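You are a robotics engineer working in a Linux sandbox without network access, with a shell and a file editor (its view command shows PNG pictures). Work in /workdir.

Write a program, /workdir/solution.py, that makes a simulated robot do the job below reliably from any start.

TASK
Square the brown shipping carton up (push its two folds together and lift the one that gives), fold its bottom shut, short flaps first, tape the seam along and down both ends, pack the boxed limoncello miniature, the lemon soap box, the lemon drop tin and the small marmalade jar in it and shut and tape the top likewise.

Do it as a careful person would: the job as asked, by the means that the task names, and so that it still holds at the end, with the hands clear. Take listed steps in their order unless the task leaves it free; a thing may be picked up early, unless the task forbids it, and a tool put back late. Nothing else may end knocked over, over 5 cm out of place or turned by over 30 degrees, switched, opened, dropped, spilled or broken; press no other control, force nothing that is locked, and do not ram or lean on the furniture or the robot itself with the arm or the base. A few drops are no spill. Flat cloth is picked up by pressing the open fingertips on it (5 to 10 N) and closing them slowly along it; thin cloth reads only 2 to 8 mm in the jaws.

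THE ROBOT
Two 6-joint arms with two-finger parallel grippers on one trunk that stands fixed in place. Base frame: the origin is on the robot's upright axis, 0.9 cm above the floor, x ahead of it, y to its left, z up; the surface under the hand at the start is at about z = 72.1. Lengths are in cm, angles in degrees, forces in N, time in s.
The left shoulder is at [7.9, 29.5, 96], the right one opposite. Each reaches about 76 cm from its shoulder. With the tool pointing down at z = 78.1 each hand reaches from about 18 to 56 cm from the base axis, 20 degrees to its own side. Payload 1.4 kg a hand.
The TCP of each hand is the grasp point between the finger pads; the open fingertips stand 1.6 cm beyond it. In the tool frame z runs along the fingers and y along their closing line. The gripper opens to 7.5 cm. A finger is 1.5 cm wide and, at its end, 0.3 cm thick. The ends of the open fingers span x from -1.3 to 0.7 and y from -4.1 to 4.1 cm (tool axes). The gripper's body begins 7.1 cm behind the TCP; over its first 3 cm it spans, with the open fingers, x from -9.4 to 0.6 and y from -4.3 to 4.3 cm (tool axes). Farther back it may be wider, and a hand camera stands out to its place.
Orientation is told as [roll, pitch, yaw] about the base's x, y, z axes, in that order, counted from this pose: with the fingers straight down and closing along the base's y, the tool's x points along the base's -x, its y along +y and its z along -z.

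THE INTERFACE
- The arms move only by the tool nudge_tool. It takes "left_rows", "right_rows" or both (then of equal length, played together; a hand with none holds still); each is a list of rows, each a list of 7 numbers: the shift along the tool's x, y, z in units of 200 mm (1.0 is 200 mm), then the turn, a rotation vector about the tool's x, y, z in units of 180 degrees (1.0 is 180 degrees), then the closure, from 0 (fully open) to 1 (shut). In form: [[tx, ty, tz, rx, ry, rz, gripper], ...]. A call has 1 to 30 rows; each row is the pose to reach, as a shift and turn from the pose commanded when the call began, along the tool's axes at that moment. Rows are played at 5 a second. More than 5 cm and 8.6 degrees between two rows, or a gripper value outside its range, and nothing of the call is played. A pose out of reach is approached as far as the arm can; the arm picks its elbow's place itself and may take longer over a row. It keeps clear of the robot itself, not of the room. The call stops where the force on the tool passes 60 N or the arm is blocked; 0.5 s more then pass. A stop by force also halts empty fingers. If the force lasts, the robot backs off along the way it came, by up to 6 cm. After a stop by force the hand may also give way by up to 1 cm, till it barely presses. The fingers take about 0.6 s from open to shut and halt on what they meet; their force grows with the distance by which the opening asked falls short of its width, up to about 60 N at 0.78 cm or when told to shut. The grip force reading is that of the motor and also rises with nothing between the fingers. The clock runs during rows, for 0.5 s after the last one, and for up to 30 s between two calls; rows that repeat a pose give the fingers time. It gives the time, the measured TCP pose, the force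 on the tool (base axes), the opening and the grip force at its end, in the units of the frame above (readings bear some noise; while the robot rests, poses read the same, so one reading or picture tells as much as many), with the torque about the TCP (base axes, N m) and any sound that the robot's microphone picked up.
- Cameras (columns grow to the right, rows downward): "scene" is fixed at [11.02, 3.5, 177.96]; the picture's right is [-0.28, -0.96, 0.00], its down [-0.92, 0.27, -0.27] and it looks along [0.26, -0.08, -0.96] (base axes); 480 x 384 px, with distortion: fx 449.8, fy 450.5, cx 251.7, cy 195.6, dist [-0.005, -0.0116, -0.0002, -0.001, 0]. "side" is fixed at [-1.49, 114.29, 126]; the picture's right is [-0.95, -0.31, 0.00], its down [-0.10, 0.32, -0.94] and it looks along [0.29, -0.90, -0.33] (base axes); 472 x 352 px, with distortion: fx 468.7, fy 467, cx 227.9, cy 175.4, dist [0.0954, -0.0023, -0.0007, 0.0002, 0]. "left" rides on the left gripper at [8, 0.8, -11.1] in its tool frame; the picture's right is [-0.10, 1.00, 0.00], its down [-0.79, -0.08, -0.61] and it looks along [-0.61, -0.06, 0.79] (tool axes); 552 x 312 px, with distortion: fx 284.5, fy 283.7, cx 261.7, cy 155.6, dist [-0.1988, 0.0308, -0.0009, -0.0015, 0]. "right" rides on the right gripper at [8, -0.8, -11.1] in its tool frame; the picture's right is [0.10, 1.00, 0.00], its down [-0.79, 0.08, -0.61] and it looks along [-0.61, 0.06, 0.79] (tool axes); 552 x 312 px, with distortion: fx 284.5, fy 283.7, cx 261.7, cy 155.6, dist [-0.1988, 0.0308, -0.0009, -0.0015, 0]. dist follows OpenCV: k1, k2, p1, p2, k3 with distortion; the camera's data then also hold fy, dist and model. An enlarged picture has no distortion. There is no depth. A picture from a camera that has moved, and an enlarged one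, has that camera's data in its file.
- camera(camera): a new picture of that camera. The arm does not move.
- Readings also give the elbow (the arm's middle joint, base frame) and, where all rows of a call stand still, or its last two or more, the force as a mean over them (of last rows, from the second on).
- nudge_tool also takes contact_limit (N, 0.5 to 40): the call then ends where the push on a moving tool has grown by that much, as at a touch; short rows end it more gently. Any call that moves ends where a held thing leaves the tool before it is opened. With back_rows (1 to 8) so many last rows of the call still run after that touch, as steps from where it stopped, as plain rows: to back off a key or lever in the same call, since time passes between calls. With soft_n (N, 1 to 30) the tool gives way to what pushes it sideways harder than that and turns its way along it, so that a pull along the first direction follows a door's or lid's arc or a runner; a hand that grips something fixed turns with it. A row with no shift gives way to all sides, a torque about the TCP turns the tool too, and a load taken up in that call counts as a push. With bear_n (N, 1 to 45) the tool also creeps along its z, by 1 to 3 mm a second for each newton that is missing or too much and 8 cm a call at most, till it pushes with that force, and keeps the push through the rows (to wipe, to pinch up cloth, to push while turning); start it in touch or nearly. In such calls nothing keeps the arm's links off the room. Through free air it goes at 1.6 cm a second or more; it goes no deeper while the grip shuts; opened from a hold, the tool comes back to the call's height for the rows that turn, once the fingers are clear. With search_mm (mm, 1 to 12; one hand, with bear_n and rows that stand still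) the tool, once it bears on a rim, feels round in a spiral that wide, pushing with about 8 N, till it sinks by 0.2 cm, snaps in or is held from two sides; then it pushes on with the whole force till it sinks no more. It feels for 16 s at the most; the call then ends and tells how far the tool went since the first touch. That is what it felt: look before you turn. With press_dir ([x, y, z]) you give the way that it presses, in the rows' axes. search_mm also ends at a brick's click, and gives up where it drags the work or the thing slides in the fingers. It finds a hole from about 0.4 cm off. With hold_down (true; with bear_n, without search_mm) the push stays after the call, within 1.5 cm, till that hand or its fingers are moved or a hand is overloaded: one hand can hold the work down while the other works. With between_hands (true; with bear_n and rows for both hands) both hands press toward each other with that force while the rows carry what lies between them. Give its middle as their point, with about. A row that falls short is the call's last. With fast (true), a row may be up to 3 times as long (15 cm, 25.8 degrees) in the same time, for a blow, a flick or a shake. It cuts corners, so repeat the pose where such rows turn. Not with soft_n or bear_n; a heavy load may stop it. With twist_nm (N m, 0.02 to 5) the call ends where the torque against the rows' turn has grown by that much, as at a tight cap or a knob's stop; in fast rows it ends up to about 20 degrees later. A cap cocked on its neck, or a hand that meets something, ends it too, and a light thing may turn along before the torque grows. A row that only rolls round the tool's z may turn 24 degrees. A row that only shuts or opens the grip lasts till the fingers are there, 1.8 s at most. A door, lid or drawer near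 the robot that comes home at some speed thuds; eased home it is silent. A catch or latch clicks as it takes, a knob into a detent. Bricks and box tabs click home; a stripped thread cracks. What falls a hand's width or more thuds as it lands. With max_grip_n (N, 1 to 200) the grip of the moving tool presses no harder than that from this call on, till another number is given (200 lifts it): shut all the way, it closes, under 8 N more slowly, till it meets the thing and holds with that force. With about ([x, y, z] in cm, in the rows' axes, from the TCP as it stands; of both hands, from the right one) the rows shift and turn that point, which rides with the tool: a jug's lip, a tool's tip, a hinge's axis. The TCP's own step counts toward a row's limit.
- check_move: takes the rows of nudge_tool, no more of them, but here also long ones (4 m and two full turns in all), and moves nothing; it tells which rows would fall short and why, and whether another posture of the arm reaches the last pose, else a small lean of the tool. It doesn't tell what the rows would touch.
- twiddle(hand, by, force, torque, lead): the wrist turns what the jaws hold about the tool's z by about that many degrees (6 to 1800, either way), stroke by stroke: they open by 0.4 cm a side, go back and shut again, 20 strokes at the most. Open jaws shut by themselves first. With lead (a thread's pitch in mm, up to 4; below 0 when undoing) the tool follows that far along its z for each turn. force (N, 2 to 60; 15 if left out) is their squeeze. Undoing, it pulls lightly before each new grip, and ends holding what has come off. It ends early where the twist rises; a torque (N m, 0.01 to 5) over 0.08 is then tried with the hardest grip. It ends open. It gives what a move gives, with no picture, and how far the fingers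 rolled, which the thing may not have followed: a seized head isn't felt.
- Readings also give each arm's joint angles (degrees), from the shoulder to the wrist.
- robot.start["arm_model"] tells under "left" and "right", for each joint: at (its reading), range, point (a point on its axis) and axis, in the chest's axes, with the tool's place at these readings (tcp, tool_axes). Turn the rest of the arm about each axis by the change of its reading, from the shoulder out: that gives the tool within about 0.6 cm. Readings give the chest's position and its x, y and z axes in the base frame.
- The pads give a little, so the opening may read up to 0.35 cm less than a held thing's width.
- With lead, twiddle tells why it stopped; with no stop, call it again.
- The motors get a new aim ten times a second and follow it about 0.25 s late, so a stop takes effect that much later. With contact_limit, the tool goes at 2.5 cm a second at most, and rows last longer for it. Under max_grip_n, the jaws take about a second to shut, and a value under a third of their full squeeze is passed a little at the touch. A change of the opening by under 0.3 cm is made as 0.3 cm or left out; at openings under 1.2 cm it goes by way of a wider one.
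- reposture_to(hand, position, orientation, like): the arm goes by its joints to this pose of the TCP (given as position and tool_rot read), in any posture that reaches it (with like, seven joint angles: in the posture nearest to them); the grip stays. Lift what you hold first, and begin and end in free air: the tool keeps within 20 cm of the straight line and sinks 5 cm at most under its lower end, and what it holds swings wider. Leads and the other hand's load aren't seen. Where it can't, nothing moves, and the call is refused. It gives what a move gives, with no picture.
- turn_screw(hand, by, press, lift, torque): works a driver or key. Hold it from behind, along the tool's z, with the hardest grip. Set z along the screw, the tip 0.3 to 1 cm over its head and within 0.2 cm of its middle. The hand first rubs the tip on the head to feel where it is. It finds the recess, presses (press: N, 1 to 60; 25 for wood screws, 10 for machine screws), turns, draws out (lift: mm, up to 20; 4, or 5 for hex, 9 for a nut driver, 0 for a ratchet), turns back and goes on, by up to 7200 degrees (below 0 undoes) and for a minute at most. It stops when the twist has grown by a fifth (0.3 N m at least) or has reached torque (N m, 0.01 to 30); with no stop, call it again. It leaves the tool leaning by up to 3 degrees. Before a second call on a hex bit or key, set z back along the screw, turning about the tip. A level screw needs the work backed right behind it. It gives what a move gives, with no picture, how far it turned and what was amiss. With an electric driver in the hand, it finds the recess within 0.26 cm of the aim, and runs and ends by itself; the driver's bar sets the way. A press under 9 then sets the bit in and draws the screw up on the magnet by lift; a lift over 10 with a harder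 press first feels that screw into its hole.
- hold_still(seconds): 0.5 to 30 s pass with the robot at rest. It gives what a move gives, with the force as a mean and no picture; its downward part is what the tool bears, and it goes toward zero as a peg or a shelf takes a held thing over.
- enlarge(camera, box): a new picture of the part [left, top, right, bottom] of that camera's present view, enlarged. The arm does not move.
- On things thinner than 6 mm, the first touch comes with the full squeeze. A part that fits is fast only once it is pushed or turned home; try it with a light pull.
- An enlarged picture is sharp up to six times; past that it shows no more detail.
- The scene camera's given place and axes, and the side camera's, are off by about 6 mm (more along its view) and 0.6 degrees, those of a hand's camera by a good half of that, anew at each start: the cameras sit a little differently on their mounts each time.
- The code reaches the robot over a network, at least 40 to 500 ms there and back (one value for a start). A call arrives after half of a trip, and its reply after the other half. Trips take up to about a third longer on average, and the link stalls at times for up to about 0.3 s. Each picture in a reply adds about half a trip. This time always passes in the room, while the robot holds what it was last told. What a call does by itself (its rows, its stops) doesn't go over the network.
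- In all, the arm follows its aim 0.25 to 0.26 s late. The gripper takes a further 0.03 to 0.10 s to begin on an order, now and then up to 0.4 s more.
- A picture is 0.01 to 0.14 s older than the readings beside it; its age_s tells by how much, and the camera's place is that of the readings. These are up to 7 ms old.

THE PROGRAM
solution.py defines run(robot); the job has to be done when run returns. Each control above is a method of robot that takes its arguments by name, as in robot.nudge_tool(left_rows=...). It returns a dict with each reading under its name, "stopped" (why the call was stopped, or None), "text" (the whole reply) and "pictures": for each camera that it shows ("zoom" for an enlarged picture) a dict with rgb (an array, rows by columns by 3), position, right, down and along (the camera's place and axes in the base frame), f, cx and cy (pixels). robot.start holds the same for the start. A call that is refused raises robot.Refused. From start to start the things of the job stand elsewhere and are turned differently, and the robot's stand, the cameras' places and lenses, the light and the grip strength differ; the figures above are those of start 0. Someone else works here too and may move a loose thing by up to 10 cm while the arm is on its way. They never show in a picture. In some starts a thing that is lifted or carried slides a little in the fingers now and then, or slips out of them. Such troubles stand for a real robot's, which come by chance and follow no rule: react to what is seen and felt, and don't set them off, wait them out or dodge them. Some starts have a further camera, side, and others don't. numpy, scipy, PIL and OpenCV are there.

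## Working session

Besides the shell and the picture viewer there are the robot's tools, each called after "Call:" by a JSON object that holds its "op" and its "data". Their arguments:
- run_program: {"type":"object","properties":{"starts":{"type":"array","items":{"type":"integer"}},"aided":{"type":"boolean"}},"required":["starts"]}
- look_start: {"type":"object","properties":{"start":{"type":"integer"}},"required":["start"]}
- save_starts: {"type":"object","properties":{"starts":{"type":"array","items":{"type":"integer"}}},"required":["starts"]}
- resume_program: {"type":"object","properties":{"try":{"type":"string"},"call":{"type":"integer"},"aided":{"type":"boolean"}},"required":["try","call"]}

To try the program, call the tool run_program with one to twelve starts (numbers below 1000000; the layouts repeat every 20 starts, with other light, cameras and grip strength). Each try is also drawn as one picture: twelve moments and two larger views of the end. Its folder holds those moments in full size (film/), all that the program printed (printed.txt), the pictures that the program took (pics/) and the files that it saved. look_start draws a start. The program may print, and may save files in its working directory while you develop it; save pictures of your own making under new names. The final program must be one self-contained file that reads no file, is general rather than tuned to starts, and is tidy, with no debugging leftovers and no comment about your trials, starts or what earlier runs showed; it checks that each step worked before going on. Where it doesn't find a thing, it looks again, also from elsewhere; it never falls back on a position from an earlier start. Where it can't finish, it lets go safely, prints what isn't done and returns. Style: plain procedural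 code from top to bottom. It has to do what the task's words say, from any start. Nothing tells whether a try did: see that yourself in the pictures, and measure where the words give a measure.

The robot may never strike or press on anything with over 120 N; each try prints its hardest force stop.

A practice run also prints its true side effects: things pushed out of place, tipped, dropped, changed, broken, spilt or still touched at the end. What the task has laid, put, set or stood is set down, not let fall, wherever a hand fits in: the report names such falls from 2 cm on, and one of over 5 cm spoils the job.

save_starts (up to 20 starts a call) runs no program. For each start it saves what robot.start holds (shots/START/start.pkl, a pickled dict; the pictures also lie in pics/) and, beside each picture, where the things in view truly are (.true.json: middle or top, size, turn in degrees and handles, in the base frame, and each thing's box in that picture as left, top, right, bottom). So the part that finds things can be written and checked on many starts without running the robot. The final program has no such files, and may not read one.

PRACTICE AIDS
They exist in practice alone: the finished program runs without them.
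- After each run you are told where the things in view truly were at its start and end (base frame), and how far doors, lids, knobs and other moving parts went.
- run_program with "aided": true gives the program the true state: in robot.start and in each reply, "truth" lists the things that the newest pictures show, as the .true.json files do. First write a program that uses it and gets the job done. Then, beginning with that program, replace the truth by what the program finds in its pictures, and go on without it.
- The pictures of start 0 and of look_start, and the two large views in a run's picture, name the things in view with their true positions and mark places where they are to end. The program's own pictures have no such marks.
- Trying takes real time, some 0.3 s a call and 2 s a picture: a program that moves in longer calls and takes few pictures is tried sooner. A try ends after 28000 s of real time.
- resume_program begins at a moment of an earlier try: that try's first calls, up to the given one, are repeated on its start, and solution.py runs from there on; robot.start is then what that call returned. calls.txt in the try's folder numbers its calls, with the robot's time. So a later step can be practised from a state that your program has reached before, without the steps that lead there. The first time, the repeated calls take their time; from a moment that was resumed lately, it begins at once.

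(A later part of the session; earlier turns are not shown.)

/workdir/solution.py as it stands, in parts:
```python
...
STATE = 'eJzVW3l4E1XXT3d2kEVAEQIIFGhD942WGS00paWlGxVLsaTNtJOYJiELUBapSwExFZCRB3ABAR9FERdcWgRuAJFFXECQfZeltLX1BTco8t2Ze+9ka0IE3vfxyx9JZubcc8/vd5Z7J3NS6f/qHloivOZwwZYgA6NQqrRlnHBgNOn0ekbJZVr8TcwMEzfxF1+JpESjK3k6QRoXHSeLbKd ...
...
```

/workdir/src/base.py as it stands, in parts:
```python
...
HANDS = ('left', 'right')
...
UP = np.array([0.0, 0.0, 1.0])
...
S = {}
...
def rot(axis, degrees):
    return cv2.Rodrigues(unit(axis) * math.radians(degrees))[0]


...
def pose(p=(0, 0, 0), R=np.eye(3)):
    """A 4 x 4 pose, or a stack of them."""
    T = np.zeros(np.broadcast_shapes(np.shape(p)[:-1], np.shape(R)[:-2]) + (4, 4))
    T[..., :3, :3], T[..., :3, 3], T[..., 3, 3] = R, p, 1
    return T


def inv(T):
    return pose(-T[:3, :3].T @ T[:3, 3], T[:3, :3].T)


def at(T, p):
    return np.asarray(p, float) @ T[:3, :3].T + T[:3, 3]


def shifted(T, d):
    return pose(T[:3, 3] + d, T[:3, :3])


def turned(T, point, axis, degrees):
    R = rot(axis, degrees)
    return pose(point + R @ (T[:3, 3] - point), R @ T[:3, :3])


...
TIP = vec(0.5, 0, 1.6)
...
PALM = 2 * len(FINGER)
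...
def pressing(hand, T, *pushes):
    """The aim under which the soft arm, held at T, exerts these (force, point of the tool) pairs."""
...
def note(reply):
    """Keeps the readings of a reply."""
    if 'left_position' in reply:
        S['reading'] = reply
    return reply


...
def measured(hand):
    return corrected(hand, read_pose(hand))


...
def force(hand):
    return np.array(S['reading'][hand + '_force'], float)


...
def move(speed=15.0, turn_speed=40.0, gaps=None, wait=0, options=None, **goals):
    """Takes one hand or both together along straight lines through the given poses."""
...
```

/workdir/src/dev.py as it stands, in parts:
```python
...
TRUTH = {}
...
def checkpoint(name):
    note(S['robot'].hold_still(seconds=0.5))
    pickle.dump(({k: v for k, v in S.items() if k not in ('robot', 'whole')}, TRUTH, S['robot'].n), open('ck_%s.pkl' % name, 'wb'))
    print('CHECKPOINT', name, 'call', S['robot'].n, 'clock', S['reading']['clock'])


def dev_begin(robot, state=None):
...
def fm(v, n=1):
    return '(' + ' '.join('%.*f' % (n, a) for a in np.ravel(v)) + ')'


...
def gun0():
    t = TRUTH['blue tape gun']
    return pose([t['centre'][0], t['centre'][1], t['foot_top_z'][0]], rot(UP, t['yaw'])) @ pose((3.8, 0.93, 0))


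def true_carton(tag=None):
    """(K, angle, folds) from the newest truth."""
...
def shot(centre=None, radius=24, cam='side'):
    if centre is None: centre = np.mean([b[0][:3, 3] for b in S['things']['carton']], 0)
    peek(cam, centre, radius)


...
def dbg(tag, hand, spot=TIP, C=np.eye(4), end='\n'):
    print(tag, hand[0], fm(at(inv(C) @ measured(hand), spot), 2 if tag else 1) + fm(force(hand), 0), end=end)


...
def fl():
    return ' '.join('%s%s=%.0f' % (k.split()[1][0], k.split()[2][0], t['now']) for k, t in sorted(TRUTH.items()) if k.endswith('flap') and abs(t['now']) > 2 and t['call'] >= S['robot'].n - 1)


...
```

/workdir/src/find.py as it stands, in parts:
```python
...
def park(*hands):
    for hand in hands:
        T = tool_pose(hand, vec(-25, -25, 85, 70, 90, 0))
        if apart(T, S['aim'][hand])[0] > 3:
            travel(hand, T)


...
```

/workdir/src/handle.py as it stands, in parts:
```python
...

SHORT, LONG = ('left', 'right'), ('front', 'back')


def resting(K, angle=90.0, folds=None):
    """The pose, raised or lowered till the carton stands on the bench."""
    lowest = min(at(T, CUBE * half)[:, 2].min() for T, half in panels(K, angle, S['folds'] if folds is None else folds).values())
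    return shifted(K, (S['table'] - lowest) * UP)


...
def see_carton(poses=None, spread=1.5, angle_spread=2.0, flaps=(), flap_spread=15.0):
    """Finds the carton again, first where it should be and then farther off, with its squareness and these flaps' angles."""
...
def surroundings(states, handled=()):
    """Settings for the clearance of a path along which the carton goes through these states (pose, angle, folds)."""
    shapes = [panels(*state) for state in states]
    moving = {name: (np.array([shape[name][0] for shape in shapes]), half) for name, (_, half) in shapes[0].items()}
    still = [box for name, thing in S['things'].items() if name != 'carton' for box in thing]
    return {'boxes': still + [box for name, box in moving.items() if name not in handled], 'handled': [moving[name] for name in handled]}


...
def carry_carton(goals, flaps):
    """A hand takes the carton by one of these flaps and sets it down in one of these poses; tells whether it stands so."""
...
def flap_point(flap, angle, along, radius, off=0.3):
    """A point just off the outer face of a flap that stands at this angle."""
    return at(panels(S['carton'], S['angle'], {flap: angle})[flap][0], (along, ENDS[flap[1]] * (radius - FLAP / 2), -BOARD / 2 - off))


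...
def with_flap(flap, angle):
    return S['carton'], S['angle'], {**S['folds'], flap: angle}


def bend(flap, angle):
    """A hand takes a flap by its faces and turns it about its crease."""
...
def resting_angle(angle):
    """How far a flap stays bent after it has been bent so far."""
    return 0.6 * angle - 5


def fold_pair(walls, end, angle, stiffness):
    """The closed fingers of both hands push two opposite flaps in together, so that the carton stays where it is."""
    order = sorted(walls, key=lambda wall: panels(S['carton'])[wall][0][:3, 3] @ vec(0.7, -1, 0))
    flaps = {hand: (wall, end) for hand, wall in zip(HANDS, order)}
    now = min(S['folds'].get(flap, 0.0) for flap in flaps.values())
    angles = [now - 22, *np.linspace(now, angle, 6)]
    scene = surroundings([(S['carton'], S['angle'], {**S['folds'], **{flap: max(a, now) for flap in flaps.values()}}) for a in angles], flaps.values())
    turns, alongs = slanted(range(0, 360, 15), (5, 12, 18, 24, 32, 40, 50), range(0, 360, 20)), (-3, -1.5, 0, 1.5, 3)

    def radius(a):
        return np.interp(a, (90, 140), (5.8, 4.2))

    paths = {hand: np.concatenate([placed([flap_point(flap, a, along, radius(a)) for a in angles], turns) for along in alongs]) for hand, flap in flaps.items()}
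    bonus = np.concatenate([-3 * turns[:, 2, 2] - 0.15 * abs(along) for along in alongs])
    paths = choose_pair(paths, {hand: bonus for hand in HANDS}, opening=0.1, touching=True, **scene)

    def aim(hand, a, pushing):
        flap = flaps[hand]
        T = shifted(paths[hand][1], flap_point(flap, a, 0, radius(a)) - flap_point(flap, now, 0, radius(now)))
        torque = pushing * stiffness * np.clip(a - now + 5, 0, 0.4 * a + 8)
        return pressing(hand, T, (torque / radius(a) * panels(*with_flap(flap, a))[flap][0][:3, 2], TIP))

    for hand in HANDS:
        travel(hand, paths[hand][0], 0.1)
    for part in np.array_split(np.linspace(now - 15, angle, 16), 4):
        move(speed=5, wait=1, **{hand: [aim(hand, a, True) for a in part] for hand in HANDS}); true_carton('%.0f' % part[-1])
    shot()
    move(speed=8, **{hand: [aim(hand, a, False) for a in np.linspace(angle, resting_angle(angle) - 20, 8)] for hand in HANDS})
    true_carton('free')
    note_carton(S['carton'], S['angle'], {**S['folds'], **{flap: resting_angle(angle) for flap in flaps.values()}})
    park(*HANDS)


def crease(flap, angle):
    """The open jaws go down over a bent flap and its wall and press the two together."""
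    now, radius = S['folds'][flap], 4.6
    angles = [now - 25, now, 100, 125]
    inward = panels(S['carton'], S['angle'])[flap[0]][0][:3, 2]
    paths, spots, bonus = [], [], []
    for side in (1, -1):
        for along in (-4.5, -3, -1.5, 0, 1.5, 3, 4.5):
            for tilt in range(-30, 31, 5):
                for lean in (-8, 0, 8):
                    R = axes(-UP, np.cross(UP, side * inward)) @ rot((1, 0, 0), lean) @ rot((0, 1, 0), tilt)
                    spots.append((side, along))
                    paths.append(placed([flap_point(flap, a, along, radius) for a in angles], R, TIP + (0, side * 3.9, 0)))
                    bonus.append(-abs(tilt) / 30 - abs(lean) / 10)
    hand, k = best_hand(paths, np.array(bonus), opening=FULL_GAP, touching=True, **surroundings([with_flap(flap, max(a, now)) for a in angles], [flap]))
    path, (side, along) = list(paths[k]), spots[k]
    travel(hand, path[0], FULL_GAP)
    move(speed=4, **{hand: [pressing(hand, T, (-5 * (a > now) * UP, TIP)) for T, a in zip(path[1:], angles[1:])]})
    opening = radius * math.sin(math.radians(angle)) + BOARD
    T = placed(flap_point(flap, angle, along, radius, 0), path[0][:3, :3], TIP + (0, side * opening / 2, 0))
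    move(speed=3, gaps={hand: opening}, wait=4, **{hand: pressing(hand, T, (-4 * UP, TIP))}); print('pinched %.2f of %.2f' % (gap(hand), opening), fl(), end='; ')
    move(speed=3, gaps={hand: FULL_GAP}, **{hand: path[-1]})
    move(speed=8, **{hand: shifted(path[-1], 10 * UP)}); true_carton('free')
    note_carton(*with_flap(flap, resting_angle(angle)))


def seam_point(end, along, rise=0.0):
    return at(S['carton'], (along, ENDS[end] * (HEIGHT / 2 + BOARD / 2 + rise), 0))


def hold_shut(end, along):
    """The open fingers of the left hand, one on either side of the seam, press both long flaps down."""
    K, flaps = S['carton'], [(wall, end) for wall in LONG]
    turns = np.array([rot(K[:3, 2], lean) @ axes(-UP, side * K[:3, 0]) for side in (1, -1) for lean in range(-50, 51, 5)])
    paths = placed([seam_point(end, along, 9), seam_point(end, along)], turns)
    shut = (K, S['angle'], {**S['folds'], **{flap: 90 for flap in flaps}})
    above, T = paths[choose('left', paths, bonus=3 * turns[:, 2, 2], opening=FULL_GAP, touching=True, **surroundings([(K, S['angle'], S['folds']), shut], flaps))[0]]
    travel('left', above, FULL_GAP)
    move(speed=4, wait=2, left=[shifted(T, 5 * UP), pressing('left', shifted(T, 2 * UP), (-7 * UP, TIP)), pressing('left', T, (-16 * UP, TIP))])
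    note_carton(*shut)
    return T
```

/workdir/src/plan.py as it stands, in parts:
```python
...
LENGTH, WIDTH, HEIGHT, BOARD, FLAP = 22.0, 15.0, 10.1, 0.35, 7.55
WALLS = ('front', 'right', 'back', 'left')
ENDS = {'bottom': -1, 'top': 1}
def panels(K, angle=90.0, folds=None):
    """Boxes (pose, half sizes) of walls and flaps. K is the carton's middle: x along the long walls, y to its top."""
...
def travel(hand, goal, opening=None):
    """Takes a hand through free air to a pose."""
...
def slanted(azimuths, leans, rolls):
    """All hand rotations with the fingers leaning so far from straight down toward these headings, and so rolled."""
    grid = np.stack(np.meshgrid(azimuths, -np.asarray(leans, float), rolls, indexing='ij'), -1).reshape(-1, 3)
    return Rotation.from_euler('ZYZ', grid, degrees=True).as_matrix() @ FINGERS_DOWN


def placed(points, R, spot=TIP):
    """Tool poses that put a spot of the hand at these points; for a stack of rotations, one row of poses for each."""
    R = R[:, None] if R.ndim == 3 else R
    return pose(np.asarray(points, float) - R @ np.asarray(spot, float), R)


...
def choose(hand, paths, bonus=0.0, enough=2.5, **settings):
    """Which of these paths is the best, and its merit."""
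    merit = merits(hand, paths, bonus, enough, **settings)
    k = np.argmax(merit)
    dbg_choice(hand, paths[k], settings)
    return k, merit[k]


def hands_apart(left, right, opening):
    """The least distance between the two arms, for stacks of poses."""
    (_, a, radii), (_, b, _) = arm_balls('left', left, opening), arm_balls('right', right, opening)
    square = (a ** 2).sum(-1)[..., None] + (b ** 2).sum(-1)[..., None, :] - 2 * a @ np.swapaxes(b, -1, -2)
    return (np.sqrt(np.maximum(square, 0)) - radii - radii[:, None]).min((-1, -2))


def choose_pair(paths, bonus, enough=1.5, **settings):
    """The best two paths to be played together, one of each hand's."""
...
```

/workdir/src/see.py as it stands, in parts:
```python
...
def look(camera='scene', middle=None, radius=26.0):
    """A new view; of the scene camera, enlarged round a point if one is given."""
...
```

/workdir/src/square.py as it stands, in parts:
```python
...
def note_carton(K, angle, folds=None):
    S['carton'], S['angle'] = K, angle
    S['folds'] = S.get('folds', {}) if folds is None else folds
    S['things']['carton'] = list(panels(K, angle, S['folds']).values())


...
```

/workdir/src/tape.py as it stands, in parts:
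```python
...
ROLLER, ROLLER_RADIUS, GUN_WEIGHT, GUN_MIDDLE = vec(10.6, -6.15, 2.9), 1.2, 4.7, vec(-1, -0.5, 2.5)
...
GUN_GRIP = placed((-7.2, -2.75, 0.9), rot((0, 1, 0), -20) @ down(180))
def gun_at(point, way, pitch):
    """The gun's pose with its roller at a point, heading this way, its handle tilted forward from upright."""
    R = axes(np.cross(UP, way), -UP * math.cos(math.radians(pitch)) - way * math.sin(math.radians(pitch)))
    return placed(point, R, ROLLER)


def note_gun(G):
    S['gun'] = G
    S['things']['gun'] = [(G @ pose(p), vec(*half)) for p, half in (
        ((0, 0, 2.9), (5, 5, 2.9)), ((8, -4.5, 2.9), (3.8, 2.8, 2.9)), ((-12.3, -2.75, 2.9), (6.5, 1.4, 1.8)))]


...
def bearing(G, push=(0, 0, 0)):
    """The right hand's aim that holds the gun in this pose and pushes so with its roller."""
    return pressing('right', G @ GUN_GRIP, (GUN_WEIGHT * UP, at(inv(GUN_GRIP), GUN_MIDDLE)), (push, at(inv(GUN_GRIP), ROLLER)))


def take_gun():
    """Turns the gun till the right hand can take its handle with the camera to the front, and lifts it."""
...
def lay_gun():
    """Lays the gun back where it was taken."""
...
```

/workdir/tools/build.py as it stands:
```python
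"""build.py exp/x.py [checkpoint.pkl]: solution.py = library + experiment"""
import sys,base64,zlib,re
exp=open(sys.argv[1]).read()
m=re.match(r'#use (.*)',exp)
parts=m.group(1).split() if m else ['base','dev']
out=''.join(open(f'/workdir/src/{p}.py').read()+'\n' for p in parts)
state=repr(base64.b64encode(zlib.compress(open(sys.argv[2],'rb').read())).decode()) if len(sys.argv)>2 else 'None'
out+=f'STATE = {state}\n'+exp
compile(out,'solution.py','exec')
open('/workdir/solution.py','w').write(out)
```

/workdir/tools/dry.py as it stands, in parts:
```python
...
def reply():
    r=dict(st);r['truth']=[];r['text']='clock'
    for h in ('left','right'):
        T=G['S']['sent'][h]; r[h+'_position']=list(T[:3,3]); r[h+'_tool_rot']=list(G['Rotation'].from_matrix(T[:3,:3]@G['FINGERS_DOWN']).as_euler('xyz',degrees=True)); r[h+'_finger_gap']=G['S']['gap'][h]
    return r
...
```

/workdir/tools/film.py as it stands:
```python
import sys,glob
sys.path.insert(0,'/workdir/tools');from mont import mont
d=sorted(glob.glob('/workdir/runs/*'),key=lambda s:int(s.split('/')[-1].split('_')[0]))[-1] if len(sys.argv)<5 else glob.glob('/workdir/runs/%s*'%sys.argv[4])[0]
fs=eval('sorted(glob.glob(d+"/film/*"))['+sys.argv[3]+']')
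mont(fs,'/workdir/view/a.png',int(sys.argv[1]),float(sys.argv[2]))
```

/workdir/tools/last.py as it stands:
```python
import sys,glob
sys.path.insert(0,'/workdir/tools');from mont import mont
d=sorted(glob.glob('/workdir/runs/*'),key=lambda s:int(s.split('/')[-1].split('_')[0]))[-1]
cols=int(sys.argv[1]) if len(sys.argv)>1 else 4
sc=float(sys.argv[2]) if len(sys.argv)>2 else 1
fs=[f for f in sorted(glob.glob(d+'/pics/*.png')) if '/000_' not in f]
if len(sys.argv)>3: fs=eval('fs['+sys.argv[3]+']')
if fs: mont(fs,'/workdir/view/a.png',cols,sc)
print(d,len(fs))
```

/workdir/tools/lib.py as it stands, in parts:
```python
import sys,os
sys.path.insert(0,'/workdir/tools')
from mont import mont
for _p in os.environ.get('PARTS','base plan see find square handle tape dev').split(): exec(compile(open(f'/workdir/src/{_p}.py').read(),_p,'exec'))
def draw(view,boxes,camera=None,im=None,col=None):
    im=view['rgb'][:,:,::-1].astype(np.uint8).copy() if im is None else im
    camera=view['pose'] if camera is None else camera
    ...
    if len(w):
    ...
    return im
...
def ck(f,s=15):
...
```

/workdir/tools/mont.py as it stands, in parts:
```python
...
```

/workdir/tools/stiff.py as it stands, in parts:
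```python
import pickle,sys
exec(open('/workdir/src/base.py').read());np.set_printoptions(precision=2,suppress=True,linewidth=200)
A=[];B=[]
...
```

```bash
cd /workdir && python - <<'E'
p='src/base.py'; s=open(p).read()
s=s.replace("""        S['reading'] = reply
    return reply""","""        S['reading'] = reply
    S['heard'] = S.get('heard', '') + str(reply.get('heard') or '')
    return reply""")
open(p,'w').write(s)
p='src/handle.py'; s=open(p).read()
s=s.replace("pressing('left', T, (-16 * UP, TIP))])","pressing('left', T, (-HOLD * UP, TIP))])").replace("SHORT, LONG = ('left', 'right'), ('front', 'back')","SHORT, LONG = ('left', 'right'), ('front', 'back')\nHOLD = 28")
s=s.replace("""    for part in np.array_split(np.linspace(now - 15, angle, 16), 4):
        move(speed=5, wait=1, **{hand: [aim(hand, a, True) for a in part] for hand in HANDS}); true_carton('%.0f' % part[-1])
    shot()
""","""    move(speed=5, wait=2, **{hand: [aim(hand, a, True) for a in np.linspace(now - 15, angle, 16)] for hand in HANDS})
    print('   folded', fl())  #dev
""").replace("""    true_carton('free')
    note_carton(S['carton'], S['angle'], {**S['folds'], **{flap: resting""","""    note_carton(S['carton'], S['angle'], {**S['folds'], **{flap: resting""")
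s=s.replace("""move(speed=8, **{hand: shifted(path[-1], 10 * UP)}); true_carton('free')""","""move(speed=8, **{hand: shifted(path[-1], 10 * UP)})
    print('free', fl())  #dev""")
open(p,'w').write(s)
E
cat >> src/tape.py <<'E'


def roller_way(end, first, last):
    """Poses of the gun and pushes of its roller over the carton; the way is counted in cm from the middle of the seam."""
    way, top, half = -S['carton'][:3, 0], seam_point(end, 0), (LENGTH + BOARD) / 2
    steps = []
    for s in np.linspace(first, last, int(abs(last - first) / 0.6) + 1):
        over = np.clip((abs(s) - half) / 2.4, 0, 1) * math.pi / 2
        normal = np.sign(s) * math.sin(over) * way + math.cos(over) * UP
        point = top + np.clip(s, -half, half) * way - max(abs(s) - half - 2.4, 0) * UP + ROLLER_RADIUS * normal
        steps.append((gun_at(point, way, np.interp(s, (-19, -13, -7, 11, 14), (12, 15, 18, 44, 54))), -8 * normal))
    return steps


def roll(end, first, last):
    move(right=[bearing(G, push) for G, push in roller_way(end, first, last)], speed=4, wait=2)
    print('   roll', last, fm(at(inv(S['carton']) @ measured('right') @ inv(GUN_GRIP), ROLLER)), fm(force('right') @ S['carton'][:3, :3], 0), fl())  #dev


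def hold_aside(end):
    """The closed fingers of the left hand press the carton down beside the way of the gun."""
    K = S['carton']
    mates = np.array([G @ GUN_GRIP for G, _ in roller_way(end, -7, TAPE_END)[::6]])
    turns = slanted(range(0, 360, 15), (20, 30, 40, 50, 60), range(0, 360, 20))
    paths = np.concatenate([placed([seam_point(end, along) + 6 * np.cross(UP, K[:3, 0])] * len(mates), turns) for along in (-3, 0, 3)])
    T = paths[choose('left', paths, bonus=-2 * paths[:, 0, 2, 2], opening=0.1, touching=True, partner=mates)[0]][0]
    travel('left', shifted(T, 3 * UP), 0.1)
    move(left=[T] + [pressing('left', T, (-push * UP, TIP)) for push in (8, HOLD)], speed=5, wait=2)
    return T


TAPE_END = 18.8


def tape_seam(end):
    """Runs the gun up one end wall, along the seam and down the other wall, and cuts the tape; tells whether all of it took."""
    hold = hold_shut(end, -3)
    S['heard'], way = '', -S['carton'][:3, 0]
    G = roller_way(end, -TAPE_END, 0)[0][0]
    travel('right', bearing(shifted(G, 1.5 * UP - 3 * way)))
    move(right=[bearing(shifted(G, -d * way)) for d in (2, 0)], speed=5)
    roll(end, -TAPE_END, -TAPE_END)
    shot(seam_point(end, 10, -3), 12)  #dev
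    roll(end, -TAPE_END, -13.6)  #dev
    roll(end, -13.6, -7)
    true_carton(''); checkpoint('top')  #dev
    move(left=[hold, shifted(hold, 4 * way + 6 * UP)], speed=8)
    hold = hold_aside(end)
    roll(end, -7, 11)  #dev
    roll(end, 11, TAPE_END)
    G, push = roller_way(end, 0, TAPE_END)[-1]
    cut = turned(G, at(G, ROLLER), np.cross(way, UP), 26)
    move(right=bearing(cut, push * 0.6), turn_speed=15, wait=2)
    move(right=[bearing(cut), bearing(shifted(cut, 4 * way))], speed=4)
    move(left=[hold, shifted(hold, 5 * UP)], speed=8)
    return S['heard'].count('rip') >= 12 and 'snap' in S['heard']
E
cat > src/close.py <<'E'
# ---------------------------------------------------------------- shutting an end

def standing(end, place, yaw):
    """The carton's pose with this end up."""
    return pose((*place[:2], 0), rot(UP, yaw) @ rot((1, 0, 0), 90 * ENDS[end]))


def close_end(end):
    short, long = [(wall, end) for wall in SHORT], [(wall, end) for wall in LONG]
    for flap in short:
        bend(flap, 60)
    park(*HANDS)
    see_carton(flaps=short)
    fold_pair(SHORT, end, 118, 0.5)
    see_carton(flaps=short)
    for flap in short:
        crease(flap, 155)
    park(*HANDS)
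    see_carton(flaps=short)
    checkpoint('short')  #dev
    for flap in long:
        bend(flap, 48)
    park(*HANDS)
    see_carton(flaps=long)
    fold_pair(LONG, end, 88, 0.8)
    see_carton(flaps=long)
E
cat > exp/h1.py <<'E'
#use base plan see find square handle tape close dev
def run(robot):
    robot=dev_begin(robot,STATE); S['whole']=look()
    TRUTH.setdefault('blue tape gun',dict(centre=[56.7,-51.5,75],yaw=-3,foot_top_z=[72,78],call=0))
    G=gun0(); G[2,3]=S['table']; S['G0']=G; S['things'].pop('blue tape gun',None); note_gun(G)
    see_carton()
    carry_carton([standing('bottom',(44,-14),-47)],[(w,'bottom') for w in WALLS])
    close_end('bottom'); true_carton('closed')
    take_gun(); checkpoint('closed')
    print(tape_seam('bottom'),S['heard']); park('left'); lay_gun(); park('right'); see_carton(); shot(radius=16); true_carton('taped'); checkpoint('taped')
E
python tools/build.py exp/h1.py runs/037_start15/ck_stood.pkl && python tools/dry.py 15 v | grep -v "roll\|seen"
```

```text
   choose l free 2.8 room 32 z (0.52 -0.56 -0.64) q (59 35 67 29 99 8)
   choose r free 3.0 room 28 z (0.38 0.32 -0.87) q (6 27 70 58 74 -30)
   carry right 1.9 0 9
   choose l free -1.2 room -69 z (0.50 0.75 -0.43) q (68 81 14 135 138 -66)
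   choose r free -0.1 room 23 z (0.10 0.66 -0.74) q (17 19 88 51 53 -7)
   bent 
   choose l free -1.4 room -127 z (0.33 -0.40 -0.86) q (54 65 14 70 92 -87)
   choose r free 0.7 room 15 z (0.57 -0.15 -0.81) q (26 12 97 41 113 -26)
   bent 
   choose l free 2.0 room 20 z (0.30 -0.08 -0.95) q (51 42 70 53 101 95)
   choose r free 1.5 room 11 z (0.15 0.27 -0.95) q (11 34 81 53 77 -27)
   folded 
   choose l free 2.1 room 18 z (0.09 -0.11 -0.99) q (49 40 76 57 90 89)
   choose r free 2.0 room 13 z (0.00 0.00 -1.00) q (38 29 90 60 90 -2)
pinched 2.29 of 2.29 ; free 
   choose l free 0.6 room -122 z (0.00 0.00 -1.00) q (50 77 14 90 90 -90)
   choose r free 1.8 room 12 z (0.13 0.11 -0.98) q (9 40 72 59 85 -30)
pinched 2.29 of 2.29 ; free 
CHECKPOINT short call 200 clock 0.0
   choose l free 0.8 room 48 z (0.44 -0.77 -0.46) q (48 9 116 -7 79 21)
   choose r free 0.1 room -24 z (0.21 -0.68 -0.70) q (45 36 76 94 129 -87)
   bent 
   choose l free -0.5 room 19 z (0.66 -0.26 -0.70) q (53 38 62 39 112 -11)
   choose r free 0.1 room 3 z (0.66 -0.26 -0.70) q (44 20 99 38 131 -88)
   bent 
   choose l free 1.8 room 26 z (0.32 -0.56 -0.77) q (41 39 76 27 78 25)
   choose r free 6.8 room 22 z (0.15 0.15 -0.98) q (10 28 86 56 83 46)
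   folded 
gun move 4 2 50
   choose r free 4.5 room 14 z (0.47 0.44 -0.77) q (-39 64 48 61 51 -79)
gun err (1.0 -4.3 0.7) -50.0
CHECKPOINT closed call 236 clock 0.0
   choose l free 4.3 room 52 z (0.52 -0.56 -0.64) q (50 30 96 4 92 2)
CHECKPOINT top call 246 clock 0.0
   choose l free 2.1 room 38 z (-0.00 -0.87 -0.50) q (29 45 76 19 41 -2)
False 
CHECKPOINT taped call 266 clock 0.0
dry ok
```

Call:
{"op": "resume_program", "data": {"try": "037", "call": 146, "aided": true}}

```text
refused: try: one of 039_start15, 040_start15, 041_start15, 042_start15, 043_start15, 044_start15, 045_start15, 046_start15, 047_start15, 048_start15, 049_start15, 050_start15
```

```bash
cd /workdir && for r in 039 040 041 048 050; do echo $r $(sed -n '146p' runs/${r}_start15/calls.txt | cut -c1-80); done; sed -n '146p' runs/037_start15/calls.txt | cut -c1-80
```

```text
039 146 372.9 s hold_still
040 146 372.9 s hold_still
041 146 372.9 s hold_still
048 146 372.9 s hold_still
050 146 372.9 s hold_still
146 372.9 s hold_still
```

Call:
{"op": "resume_program", "data": {"try": "050_start15", "call": 146, "aided": true}}

```text
start 15: the program crashed; ended at 737 s after 118 calls; force stops 0; side effects: order carton front bottom is still touched; picture: runs/051_start15/film.png
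truly, at the start (base frame, cm): brown shipping carton middle [49.6, -11.7, 72.2], turned -96.0 degrees; boxed limoncello miniature middle [62.2, 21.3, 74.7], turned 172.0 degrees; brown shipping carton inside top [45.1, -11.2, 79.9], turned -96.0 degrees; lemon soap box middle [63.9, 29.9, 74.3], turned 172.0 degrees; lemon drop tin middle [64.5, 9.8, 74.2], turned 169.0 degrees; small marmalade jar middle [55.7, 11.5, 74.8], turned 169.0 degrees; brown shipping carton front bottom flap middle [40.7, -10.8, 72.2], turned to 0.0 degrees (shut 90.0, open 0.0); brown shipping carton back bottom flap middle [39.2, -25.7, 73.1], turned to 0.0 degrees (shut 90.0, open 0.0); brown shipping carton left bottom flap middle [41.5, -7.3, 72.8], turned to 0.0 degrees (shut 90.0, open 0.0); brown shipping carton back wall middle [48.0, -26.6, 73.1], turned to 178.0 degrees (shut 90.0, open 0.0); brown shipping carton left wall middle [49.9, -8.2, 72.8], turned to 2.0 degrees (shut 90.0, open 0.0); terracotta tile middle [45.8, 64.3, 72.5], turned -88.0 degrees; brown shipping carton front top flap middle [58.4, -12.6, 72.2], turned to 0.0 degrees (shut 90.0, open 0.0); brown shipping carton left top flap middle [58.4, -9.1, 72.8], turned to 0.0 degrees (shut 90.0, open 0.0); brown shipping carton back top flap middle [56.9, -27.5, 73.1], turned to 0.0 degrees (shut 90.0, open 0.0); folded blue t-shirt middle [65.2, 64.1, 77.2], turned -87.0 degrees
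truly, at the end (base frame, cm): brown shipping carton middle [29.0, 40.0, 104.7], turned 24.0 degrees; boxed limoncello miniature middle [63.2, 22.6, 74.7], turned 170.0 degrees; brown shipping carton inside top [25.3, 45.0, 111.0], turned 24.0 degrees; lemon soap box middle [65.4, 31.6, 74.3], turned 171.0 degrees; lemon drop tin middle [65.6, 11.3, 74.2], turned 169.0 degrees; small marmalade jar middle [56.9, 13.1, 74.8], turned 170.0 degrees; brown shipping carton front bottom flap middle [27.9, 38.1, 113.2], turned to 19.1 degrees (shut 90.0, open 0.0); brown shipping carton right bottom flap middle [32.0, 47.9, 113.1], turned to 84.5 degrees (shut 90.0, open 0.0); brown shipping carton back bottom flap middle [22.4, 49.3, 117.0], turned to 15.8 degrees (shut 90.0, open 0.0); brown shipping carton left bottom flap middle [18.9, 41.9, 110.0], turned to 86.1 degrees (shut 90.0, open 0.0); brown shipping carton right wall middle [35.7, 51.1, 109.1], turned to 88.6 degrees (shut 90.0, open 0.0); brown shipping carton left wall middle [15.7, 42.1, 104.6], turned to 88.6 degrees (shut 90.0, open 0.0); brown shipping carton front top flap middle [29.5, 43.1, 96.4], turned to 1.1 degrees (shut 90.0, open 0.0); brown shipping carton left top flap middle [16.2, 45.0, 96.7], turned to -0.2 degrees (shut 90.0, open 0.0)
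truly, parts that move: brown shipping carton front bottom flap turns from 90 (shut) to 0 (open) degrees: 0 at the start, -1.5 to 89.4 on the way, 19.1 at the end; brown shipping carton back bottom flap turns from 90 (shut) to 0 (open) degrees: 0 at the start, -1.6 to 47.4 on the way, 15.8 at the end; brown shipping carton left bottom flap turns from 90 (shut) to 0 (open) degrees: 0 at the start, -0.5 to 155 on the way, 86.1 at the end; brown shipping carton back wall turns from 90 (shut) to 0 (open) degrees: 178 at the start, 88.5 to 178 on the way, 91.4 at the end; brown shipping carton left wall turns from 90 (shut) to 0 (open) degrees: 2 at the start, 2 to 91.5 on the way, 88.6 at the end; brown shipping carton front top flap turns from 90 (shut) to 0 (open) degrees: 0 at the start, -0.3 to 5.3 on the way, 1.1 at the end; brown shipping carton left top flap turns from 90 (shut) to 0 (open) degrees: 0 at the start, -1 to 0 on the way, -0.2 at the end; brown shipping carton back top flap turns from 90 (shut) to 0 (open) degrees: 0 at the start, -1.6 to 8 on the way, 8 at the end
-1.00) q (50 77 14 90 90 -90)
   choose r free 1.9 room 19 z (0.20 0.16 -0.97) q (8 36 79 52 82 -31)
pinched 2.28 of 2.29 lb=86 rb=149; free lb=86 rb=80
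   seen (44.1 -15.7 83.9) az -43 (86.9 83.1 80.5) share 0.65 wide 0.0
CHECKPOINT short call 200 clock 507.2
   choose l free 0.8 room 50 z (0.49 -0.74 -0.46) q (52 12 112 -7 86 25)
   choose r free -3.3 room 6 z (0.49 -0.74 -0.46) q (39 26 103 62 152 -105)
   bent fb=46 lb=87 rb=86
   choose l free -0.5 room 30 z (0.68 -0.22 -0.70) q (56 36 65 41 116 -6)
   choose r free 0.8 room 9 z (0.68 -0.22 -0.70) q (46 15 105 35 130 -90)
   bent bb=47 fb=19 lb=87 rb=86
   seen (44.6 -16.1 83.9) az -43 (89.1 18.2 22.6) share 0.68 wide 0.0
   choose l free -0.3 room 44 z (0.66 -0.38 -0.64) q (48 31 98 3 104 72)
   choose r free 6.1 room 24 z (0.18 0.10 -0.98) q (12 24 91 54 86 43)
   folded bb=22 fb=89 lb=90 rb=90
   seen (43.0 -18.0 83.9) az -31 (88.4 45.2 25.2) share 0.66 wide 0.0
[224] closed carton (42.8 -18.4 84.7) e az -31 z 0.00 fz -1.00 nz 0.00 ang 87.4  rb=88 fb=47 bb=22 lb=89
gun move 4 2 50
   choose r free 4.5 room 14 z (0.47 0.44 -0.77) q (-39 64 48 61 51 -79)
gun err (-0.5 -1.6 0.7) -1.0
CHECKPOINT closed call 236 clock 621.6
   choose l free 1.9 room 18 z (0.61 -0.36 -0.71) q (58 42 73 24 109 20)
   roll -18.8 (-0.2 0.8 -0.3) (0 3 -0) bb=19 fb=24 ft=5 lb=86 rb=85
   roll -13.6 (-1.0 -3.6 -0.1) (-0 5 0) bb=19 fb=25 ft=5 lb=86 rb=85
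   roll -7 (2.4 -1.7 -3.5) (2 3 -0) bb=19 fb=25 ft=5 lb=86 rb=85
[245]  carton (39.5 3.5 80.8) e az -40 z -0.00 fz -0.13 nz 0.99 ang 88.6  rb=85 fb=25 bb=19 lb=86 ft=5
CHECKPOINT top call 246 clock 660.2
   choose l free 2.4 room 16 z (-0.00 -0.77 -0.64) q (33 58 50 38 50 36)
   roll 11 (-13.0 -1.1 -3.9) (1 4 -0) bb=9 fb=56 lb=86 rb=88
   roll 18.8 (-6.8 -2.8 -4.9) (-0 3 0) bb=9 fb=56 lb=86 rb=88
False 
Traceback (most recent call last):
  File "solution.py", line 1508, in run
    print(tape_seam('bottom'),S['heard']); park('left'); lay_gun(); park('right'); see_carton(); shot(radius=16); true_carton('taped'); checkpoint('taped')
                                                                                   ~~~~~~~~~~^^
  File "solution.py", line 953, in see_carton
    raise Failed('the carton is not to be seen')
<run_path>.Failed: the carton is not to be seen
```

```bash
cd /workdir && head -32 runs/051_start15/printed.txt | grep -v choose | cut -c1-120; python tools/film.py 4 0.6 ':'
```

```text
   seen (45.0 -15.5 83.9) az -90 (86.7) share 0.73 wide 0.0
   carry right 1.9 0 9
   seen (44.3 -14.5 83.9) az -47 (85.8) share 0.80 wide 0.0
   bent lb=58
   bent lb=28 rb=59
   seen (44.2 -14.2 83.9) az -48 (85.9 31.2 27.7) share 0.65 wide 0.0
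   folded lb=130 rb=117
   seen (44.3 -14.1 83.9) az -47 (86.6 67.6 62.7) share 0.68 wide 0.0
pinched 2.18 of 2.29 lb=155 rb=63; free lb=91 rb=63
pinched 2.28 of 2.29 lb=86 rb=149; free lb=86 rb=80
   seen (44.1 -15.7 83.9) az -43 (86.9 83.1 80.5) share 0.65 wide 0.0
CHECKPOINT short call 200 clock 507.2
   bent fb=46 lb=87 rb=86
   bent bb=47 fb=19 lb=87 rb=86
   seen (44.6 -16.1 83.9) az -43 (89.1 18.2 22.6) share 0.68 wide 0.0
```

View /workdir/view/a.png

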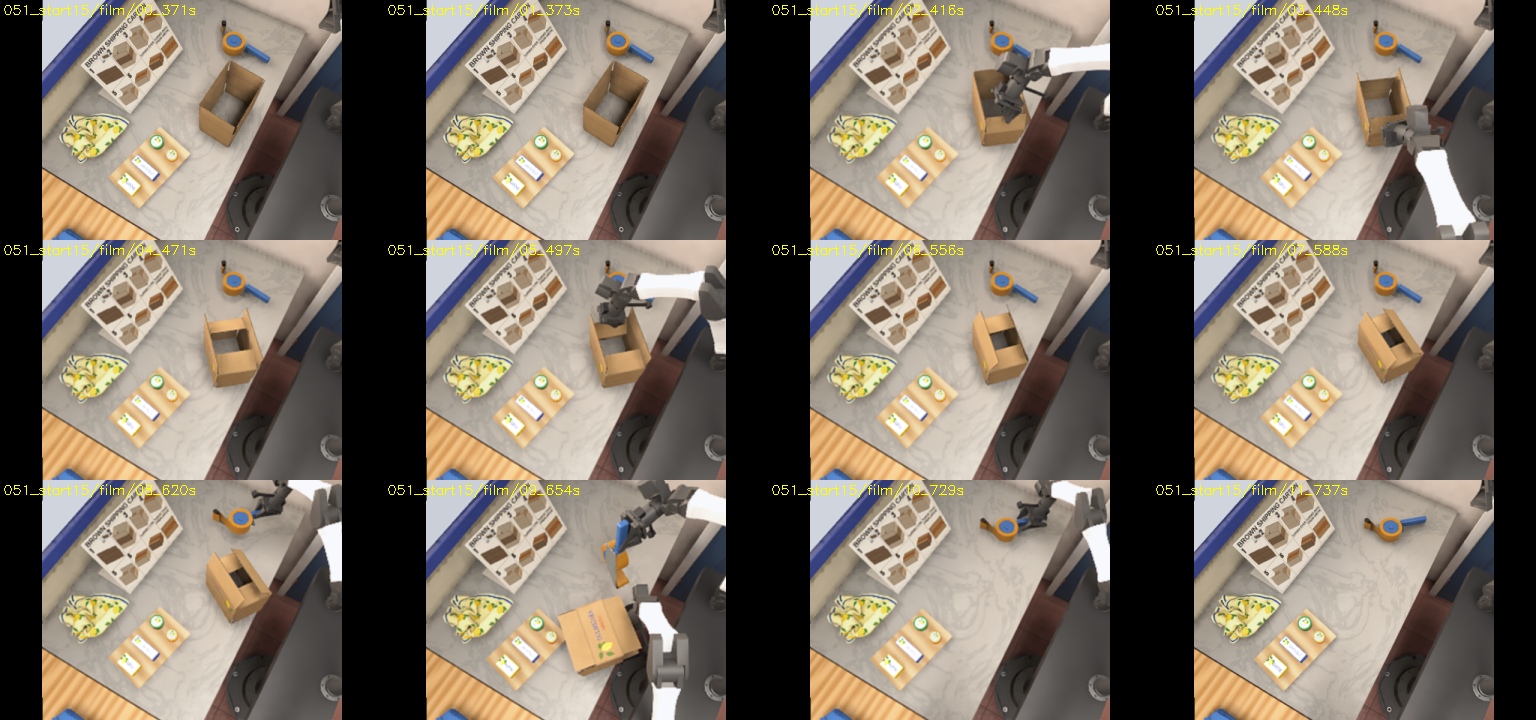

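```bash
cd /workdir && cat > exp/h2.py <<'E'
#use base plan see find square handle tape close dev
def run(robot):
    global move
    robot=dev_begin(robot,STATE); S['whole']=look(); end='bottom'; long=[(wall, end) for wall in LONG]
    for flap in long:
        bend(flap, 48)
    park(*HANDS)
    see_carton(flaps=long); checkpoint('bent')
    m0=move
    def move(**k):
        if len(k.get('left',[]))==16:
            for i in range(0,16,2):
                m0(speed=5,left=k['left'][i:i+2],right=k['right'][i:i+2]); shot(seam_point(end,0,3),16); dbg('','left',TIP,S['carton'],end=' '); true_carton('')
        else: m0(**k)
    fold_pair(LONG, end, 88, 0.8)
E
python tools/build.py exp/h2.py runs/051_start15/ck_short.pkl && python tools/dry.py 15
```

```text
dry ok
```

Call:
{"op": "resume_program", "data": {"try": "051_start15", "call": 200, "aided": true}}

```text
start 15: the program ran to its end; ended at 602 s after 40 calls; force stops 0; side effects: none; picture: runs/052_start15/film.png
truly, at the start (base frame, cm): brown shipping carton middle [49.6, -11.7, 72.2], turned -96.0 degrees; boxed limoncello miniature middle [62.2, 21.3, 74.7], turned 172.0 degrees; brown shipping carton inside top [45.1, -11.2, 79.9], turned -96.0 degrees; lemon soap box middle [63.9, 29.9, 74.3], turned 172.0 degrees; lemon drop tin middle [64.5, 9.8, 74.2], turned 169.0 degrees; small marmalade jar middle [55.7, 11.5, 74.8], turned 169.0 degrees; brown shipping carton front bottom flap middle [40.7, -10.8, 72.2], turned to 0.0 degrees (shut 90.0, open 0.0); brown shipping carton back bottom flap middle [39.2, -25.7, 73.1], turned to 0.0 degrees (shut 90.0, open 0.0); brown shipping carton left bottom flap middle [41.5, -7.3, 72.8], turned to 0.0 degrees (shut 90.0,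 open 0.0); brown shipping carton back wall middle [48.0, -26.6, 73.1], turned to 178.0 degrees (shut 90.0, open 0.0); brown shipping carton left wall middle [49.9, -8.2, 72.8], turned to 2.0 degrees (shut 90.0, open 0.0); terracotta tile middle [45.8, 64.3, 72.5], turned -88.0 degrees; brown shipping carton front top flap middle [58.4, -12.6, 72.2], turned to 0.0 degrees (shut 90.0, open 0.0); brown shipping carton left top flap middle [58.4, -9.1, 72.8], turned to 0.0 degrees (shut 90.0, open 0.0); brown shipping carton back top flap middle [56.9, -27.5, 73.1], turned to 0.0 degrees (shut 90.0, open 0.0); folded blue t-shirt middle [65.2, 64.1, 77.2], turned -87.0 degrees
truly, at the end (base frame, cm): brown shipping carton middle [40.0, -24.4, 84.7], turned -18.0 degrees; boxed limoncello miniature middle [62.2, 21.3, 74.7], turned 172.0 degrees; brown shipping carton inside top [42.4, -17.1, 89.1], turned -18.0 degrees; lemon soap box middle [63.9, 29.9, 74.3], turned 172.0 degrees; lemon drop tin middle [64.5, 9.8, 74.2], turned 169.0 degrees; small marmalade jar middle [55.7, 11.5, 74.8], turned 169.0 degrees; brown shipping carton front bottom flap middle [40.8, -22.0, 92.5], turned to 43.1 degrees (shut 90.0, open 0.0); brown shipping carton left bottom flap middle [35.7, -15.1, 89.4], turned to 88.8 degrees (shut 90.0, open 0.0); brown shipping carton back bottom flap middle [44.8, -12.1, 92.9], turned to 34.4 degrees (shut 90.0, open 0.0); brown shipping carton right bottom flap middle [49.8, -19.4, 89.4], turned to 88.4 degrees (shut 90.0, open 0.0); brown shipping carton left wall middle [32.1, -13.7, 84.7], turned to 87.4 degrees (shut 90.0, open 0.0)
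truly, parts that move: brown shipping carton front bottom flap turns from 90 (shut) to 0 (open) degrees: 0 at the start, -1.5 to 82.1 on the way, 43.1 at the end; brown shipping carton back bottom flap turns from 90 (shut) to 0 (open) degrees: 0 at the start, -1.6 to 67.4 on the way, 34.4 at the end; brown shipping carton left bottom flap turns from 90 (shut) to 0 (open) degrees: 0 at the start, -0.5 to 155 on the way, 88.8 at the end; brown shipping carton back wall turns from 90 (shut) to 0 (open) degrees: 178 at the start, 89.7 to 178 on the way, 92.6 at the end; brown shipping carton left wall turns from 90 (shut) to 0 (open) degrees: 2 at the start, 2 to 90.3 on the way, 87.4 at the end; brown shipping carton front top flap turns from 90 (shut) to 0 (open) degrees: 0 at the start, -0.3 to 2.5 on the way, 1.1 at the end; brown shipping carton left top flap turns from 90 (shut) to 0 (open) degrees: 0 at the start, 0 to 0 on the way, 0 at the end; brown shipping carton back top flap turns from 90 (shut) to 0 (open) degrees: 0 at the start, -1.9 to 0.8 on the way, -0.7 at the end
   choose l free 0.8 room 50 z (0.49 -0.74 -0.46) q (52 12 112 -7 86 25)
   choose r free -3.3 room 6 z (0.49 -0.74 -0.46) q (39 26 103 62 152 -105)
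   bent fb=45 lb=87 rb=86
   choose l free -0.5 room 30 z (0.68 -0.22 -0.70) q (56 36 65 41 116 -6)
   choose r free 0.8 room 9 z (0.68 -0.22 -0.70) q (46 15 105 35 130 -90)
   bent bb=47 fb=19 lb=87 rb=86
   seen (44.4 -16.3 83.9) az -43 (88.8 18.2 22.3) share 0.68 wide 0.0
CHECKPOINT bent call 219 clock 558.8
   choose l free 1.7 room 13 z (0.26 -0.46 -0.85) q (41 46 64 40 80 64)
   choose r free 4.1 room 6 z (0.00 0.09 -1.00) q (10 41 64 74 85 20)
 l (-2.9 -10.6 7.4)(-1 2 -0) [223]  carton (44.3 -16.5 84.7) e az -43 z -0.00 fz -1.00 nz 0.00 ang 90.3  fb=19 rb=82 lb=86 bb=22
 l (-3.0 -10.4 6.0)(-3 4 -2) [225]  carton (44.3 -16.3 84.7) e az -42 z 0.00 fz -1.00 nz 0.00 ang 90.0  fb=20 rb=82 lb=86 bb=22
 l (-3.4 -9.6 4.8)(-7 7 -2) [227]  carton (43.2 -16.4 84.7) e az -25 z -0.00 fz -1.00 nz -0.00 ang 89.7  fb=28 rb=84 lb=86 bb=25
 l (-3.3 -9.1 4.1)(4 -1 4) [229]  carton (43.2 -16.7 84.7) e az -22 z 0.00 fz -1.00 nz 0.00 ang 89.7  fb=36 rb=85 lb=86 bb=31
 l (-3.2 -8.7 3.5)(4 2 6) [231]  carton (43.2 -16.7 84.7) e az -22 z -0.00 fz -1.00 nz -0.00 ang 89.7  fb=43 rb=86 lb=86 bb=38
 l (-3.0 -8.3 3.1)(-0 6 6) [233]  carton (43.1 -16.8 84.7) e az -22 z -0.00 fz -1.00 nz -0.00 ang 89.7  fb=53 rb=87 lb=87 bb=45
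 l (-2.8 -7.8 2.6)(-1 4 7) [235]  carton (43.1 -17.0 84.7) e az -22 z 0.00 fz -1.00 nz -0.00 ang 89.6  fb=68 rb=88 lb=88 bb=53 bt=-2 ft=2
 l (-2.6 -6.8 2.2)(0 3 10) [237]  carton (43.1 -17.1 84.7) e az -22 z -0.00 fz -1.00 nz 0.00 ang 89.6  fb=82 rb=89 lb=89 bb=67 bt=-2 ft=2
   folded bb=67 fb=82 ft=2 lb=89 rb=89
```

```bash
cd /workdir && python tools/last.py 4 0.6 '-8:'
```

```text
/workdir/runs/052_start15 8
```

View /workdir/view/a.png

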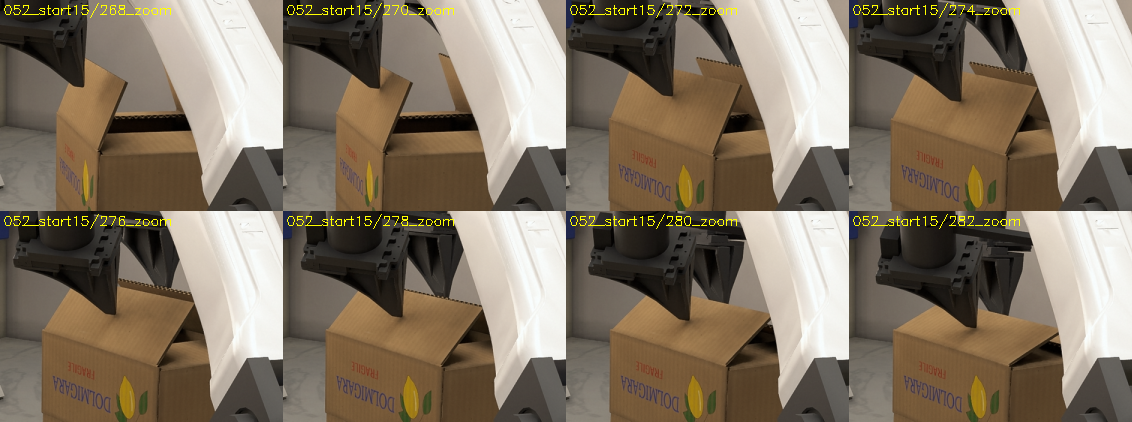

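```bash
cd /workdir && python - <<'E'
p='src/handle.py'; s=open(p).read()
a=s.index('def fold_pair'); b=s.index('def crease')
s=s[:a]+'''def fold_pair(walls, end, angle, stiffness):
    """The closed fingers of both hands push two opposite flaps in together, so that the carton stays where it is."""
    order = sorted(walls, key=lambda wall: -panels(S['carton'])[wall][0][1, 3])
    flaps = {hand: (wall, end) for hand, wall in zip(HANDS, order)}
    now = min(S['folds'].get(flap, 0.0) for flap in flaps.values())
    angles = [now - 22, *np.linspace(now, angle, 6)]
    scene = surroundings([(S['carton'], S['angle'], {**S['folds'], **{flap: max(a, now) for flap in flaps.values()}}) for a in angles], flaps.values())
    turns = slanted(range(0, 360, 15), (5, 12, 18, 24, 32, 40, 50), range(0, 360, 15))

    def point(hand, a):
        return flap_point(flaps[hand], a, 0, np.interp(a, (angle - 35, angle), (5.8, 4.8)))

    paths = {hand: placed([point(hand, a) for a in angles], turns) for hand in HANDS}
    paths = choose_pair(paths, {hand: -2 * turns[:, 2, 2] for hand in HANDS}, opening=0.1, touching=True, **scene)

    def aim(hand, a, pushing):
        push = pushing * stiffness * np.clip(a - now + 5, 0, 0.4 * a + 8) / 5
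        return pressing(hand, placed(point(hand, a), paths[hand][0, :3, :3]), (push * panels(*with_flap(flaps[hand], a))[flaps[hand]][0][:3, 2], TIP))

    for hand in HANDS:
        travel(hand, paths[hand][0], 0.1)
    move(speed=5, wait=3, **{hand: [aim(hand, a, True) for a in np.linspace(now - 15, angle, 16)] for hand in HANDS})
    shot(seam_point(end, 0, 3), 16); true_carton('folded')  #dev
    move(speed=8, **{hand: [aim(hand, a, False) for a in np.linspace(angle, resting_angle(angle) - 20, 8)] for hand in HANDS})
    note_carton(S['carton'], S['angle'], {**S['folds'], **{flap: resting_angle(angle) for flap in flaps.values()}})
    park(*HANDS)


'''+s[b:]
open(p,'w').write(s)
p='src/plan.py'; s=open(p).read()
s=s.replace("""    return (np.sqrt(np.maximum(square, 0)) - radii - radii[:, None]).min((-1, -2))""","""    radii = radii - 0.8 * (np.arange(len(radii)) < PALM)
    return (np.sqrt(np.maximum(square, 0)) - radii - radii[:, None]).min((-1, -2))""").replace('''"""The least distance between the two arms, for stacks of poses."""''','''"""The least distance between the two arms, for stacks of poses; the fingers may come nearer."""''')
open(p,'w').write(s)
E
cat > /tmp/f4.py <<'E'
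exec(open('/workdir/tools/lib.py').read()); exec(open('/workdir/src/close.py').read())
ck('048_start15/ck_taped.pkl'); S['verbose']=True
travel=move=park=shot=true_carton=grip=lambda *a,**k:None
fl=lambda:''
for end in ENDS:
  for c,az in (((44,-14),-47),((48,-14),-45)):
    S['things']={}; print(end,c)
    folds={(w,'bottom'):90 for w in WALLS} if end=='top' else {}
    K=resting(standing(end,c,az),90,folds)
    note_carton(K,90,{**folds,('left',end):30,('right',end):30}); fold_pair(SHORT,end,118,0.5)
    note_carton(K,90,{**folds,('left',end):86,('right',end):86,('front',end):20,('back',end):20}); fold_pair(LONG,end,90,0.5)
E
time python /tmp/f4.py
```

```text
bottom (44, -14)
   choose l free 0.7 room 57 z (0.45 -0.45 -0.77) q (50 30 95 15 93 4)
   choose r free 1.0 room 24 z (0.29 0.29 -0.91) q (11 30 89 41 77 -17)
   choose l free -1.2 room 16 z (0.32 -0.56 -0.77) q (39 44 68 29 77 44)
   choose r free 5.6 room 37 z (0.29 0.29 -0.91) q (9 14 110 37 76 56)
bottom (48, -14)
   choose l free 1.1 room 26 z (0.64 0.00 -0.77) q (52 37 83 32 120 89)
   choose r free 1.1 room 34 z (0.37 0.37 -0.85) q (11 30 91 31 73 -45)
   choose l free -0.5 room 16 z (0.32 -0.56 -0.77) q (34 46 74 24 74 100)
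   choose r free 5.9 room 28 z (0.20 0.35 -0.91) q (9 29 87 48 71 26)
top (44, -14)
   choose l free 1.1 room 54 z (0.37 -0.37 -0.85) q (50 42 89 16 93 4)
   choose r free 1.3 room 31 z (0.20 0.35 -0.91) q (6 42 89 35 71 8)
   choose l free -1.5 room 36 z (0.32 -0.56 -0.77) q (38 49 80 13 76 58)
   choose r free 6.1 room 29 z (0.00 0.09 -1.00) q (12 33 96 50 85 72)
top (48, -14)
   choose l free 1.3 room 26 z (0.64 0.00 -0.77) q (52 44 90 18 120 89)
   choose r free 1.3 room 15 z (0.11 0.39 -0.91) q (10 48 75 46 68 -63)
   choose l free -0.5 room 32 z (0.45 -0.45 -0.77) q (38 51 76 13 85 70)
   choose r free 5.4 room 51 z (0.26 0.46 -0.85) q (8 32 103 25 65 12)
real	0m11.331s
user	0m10.551s
sys	0m0.931s
```

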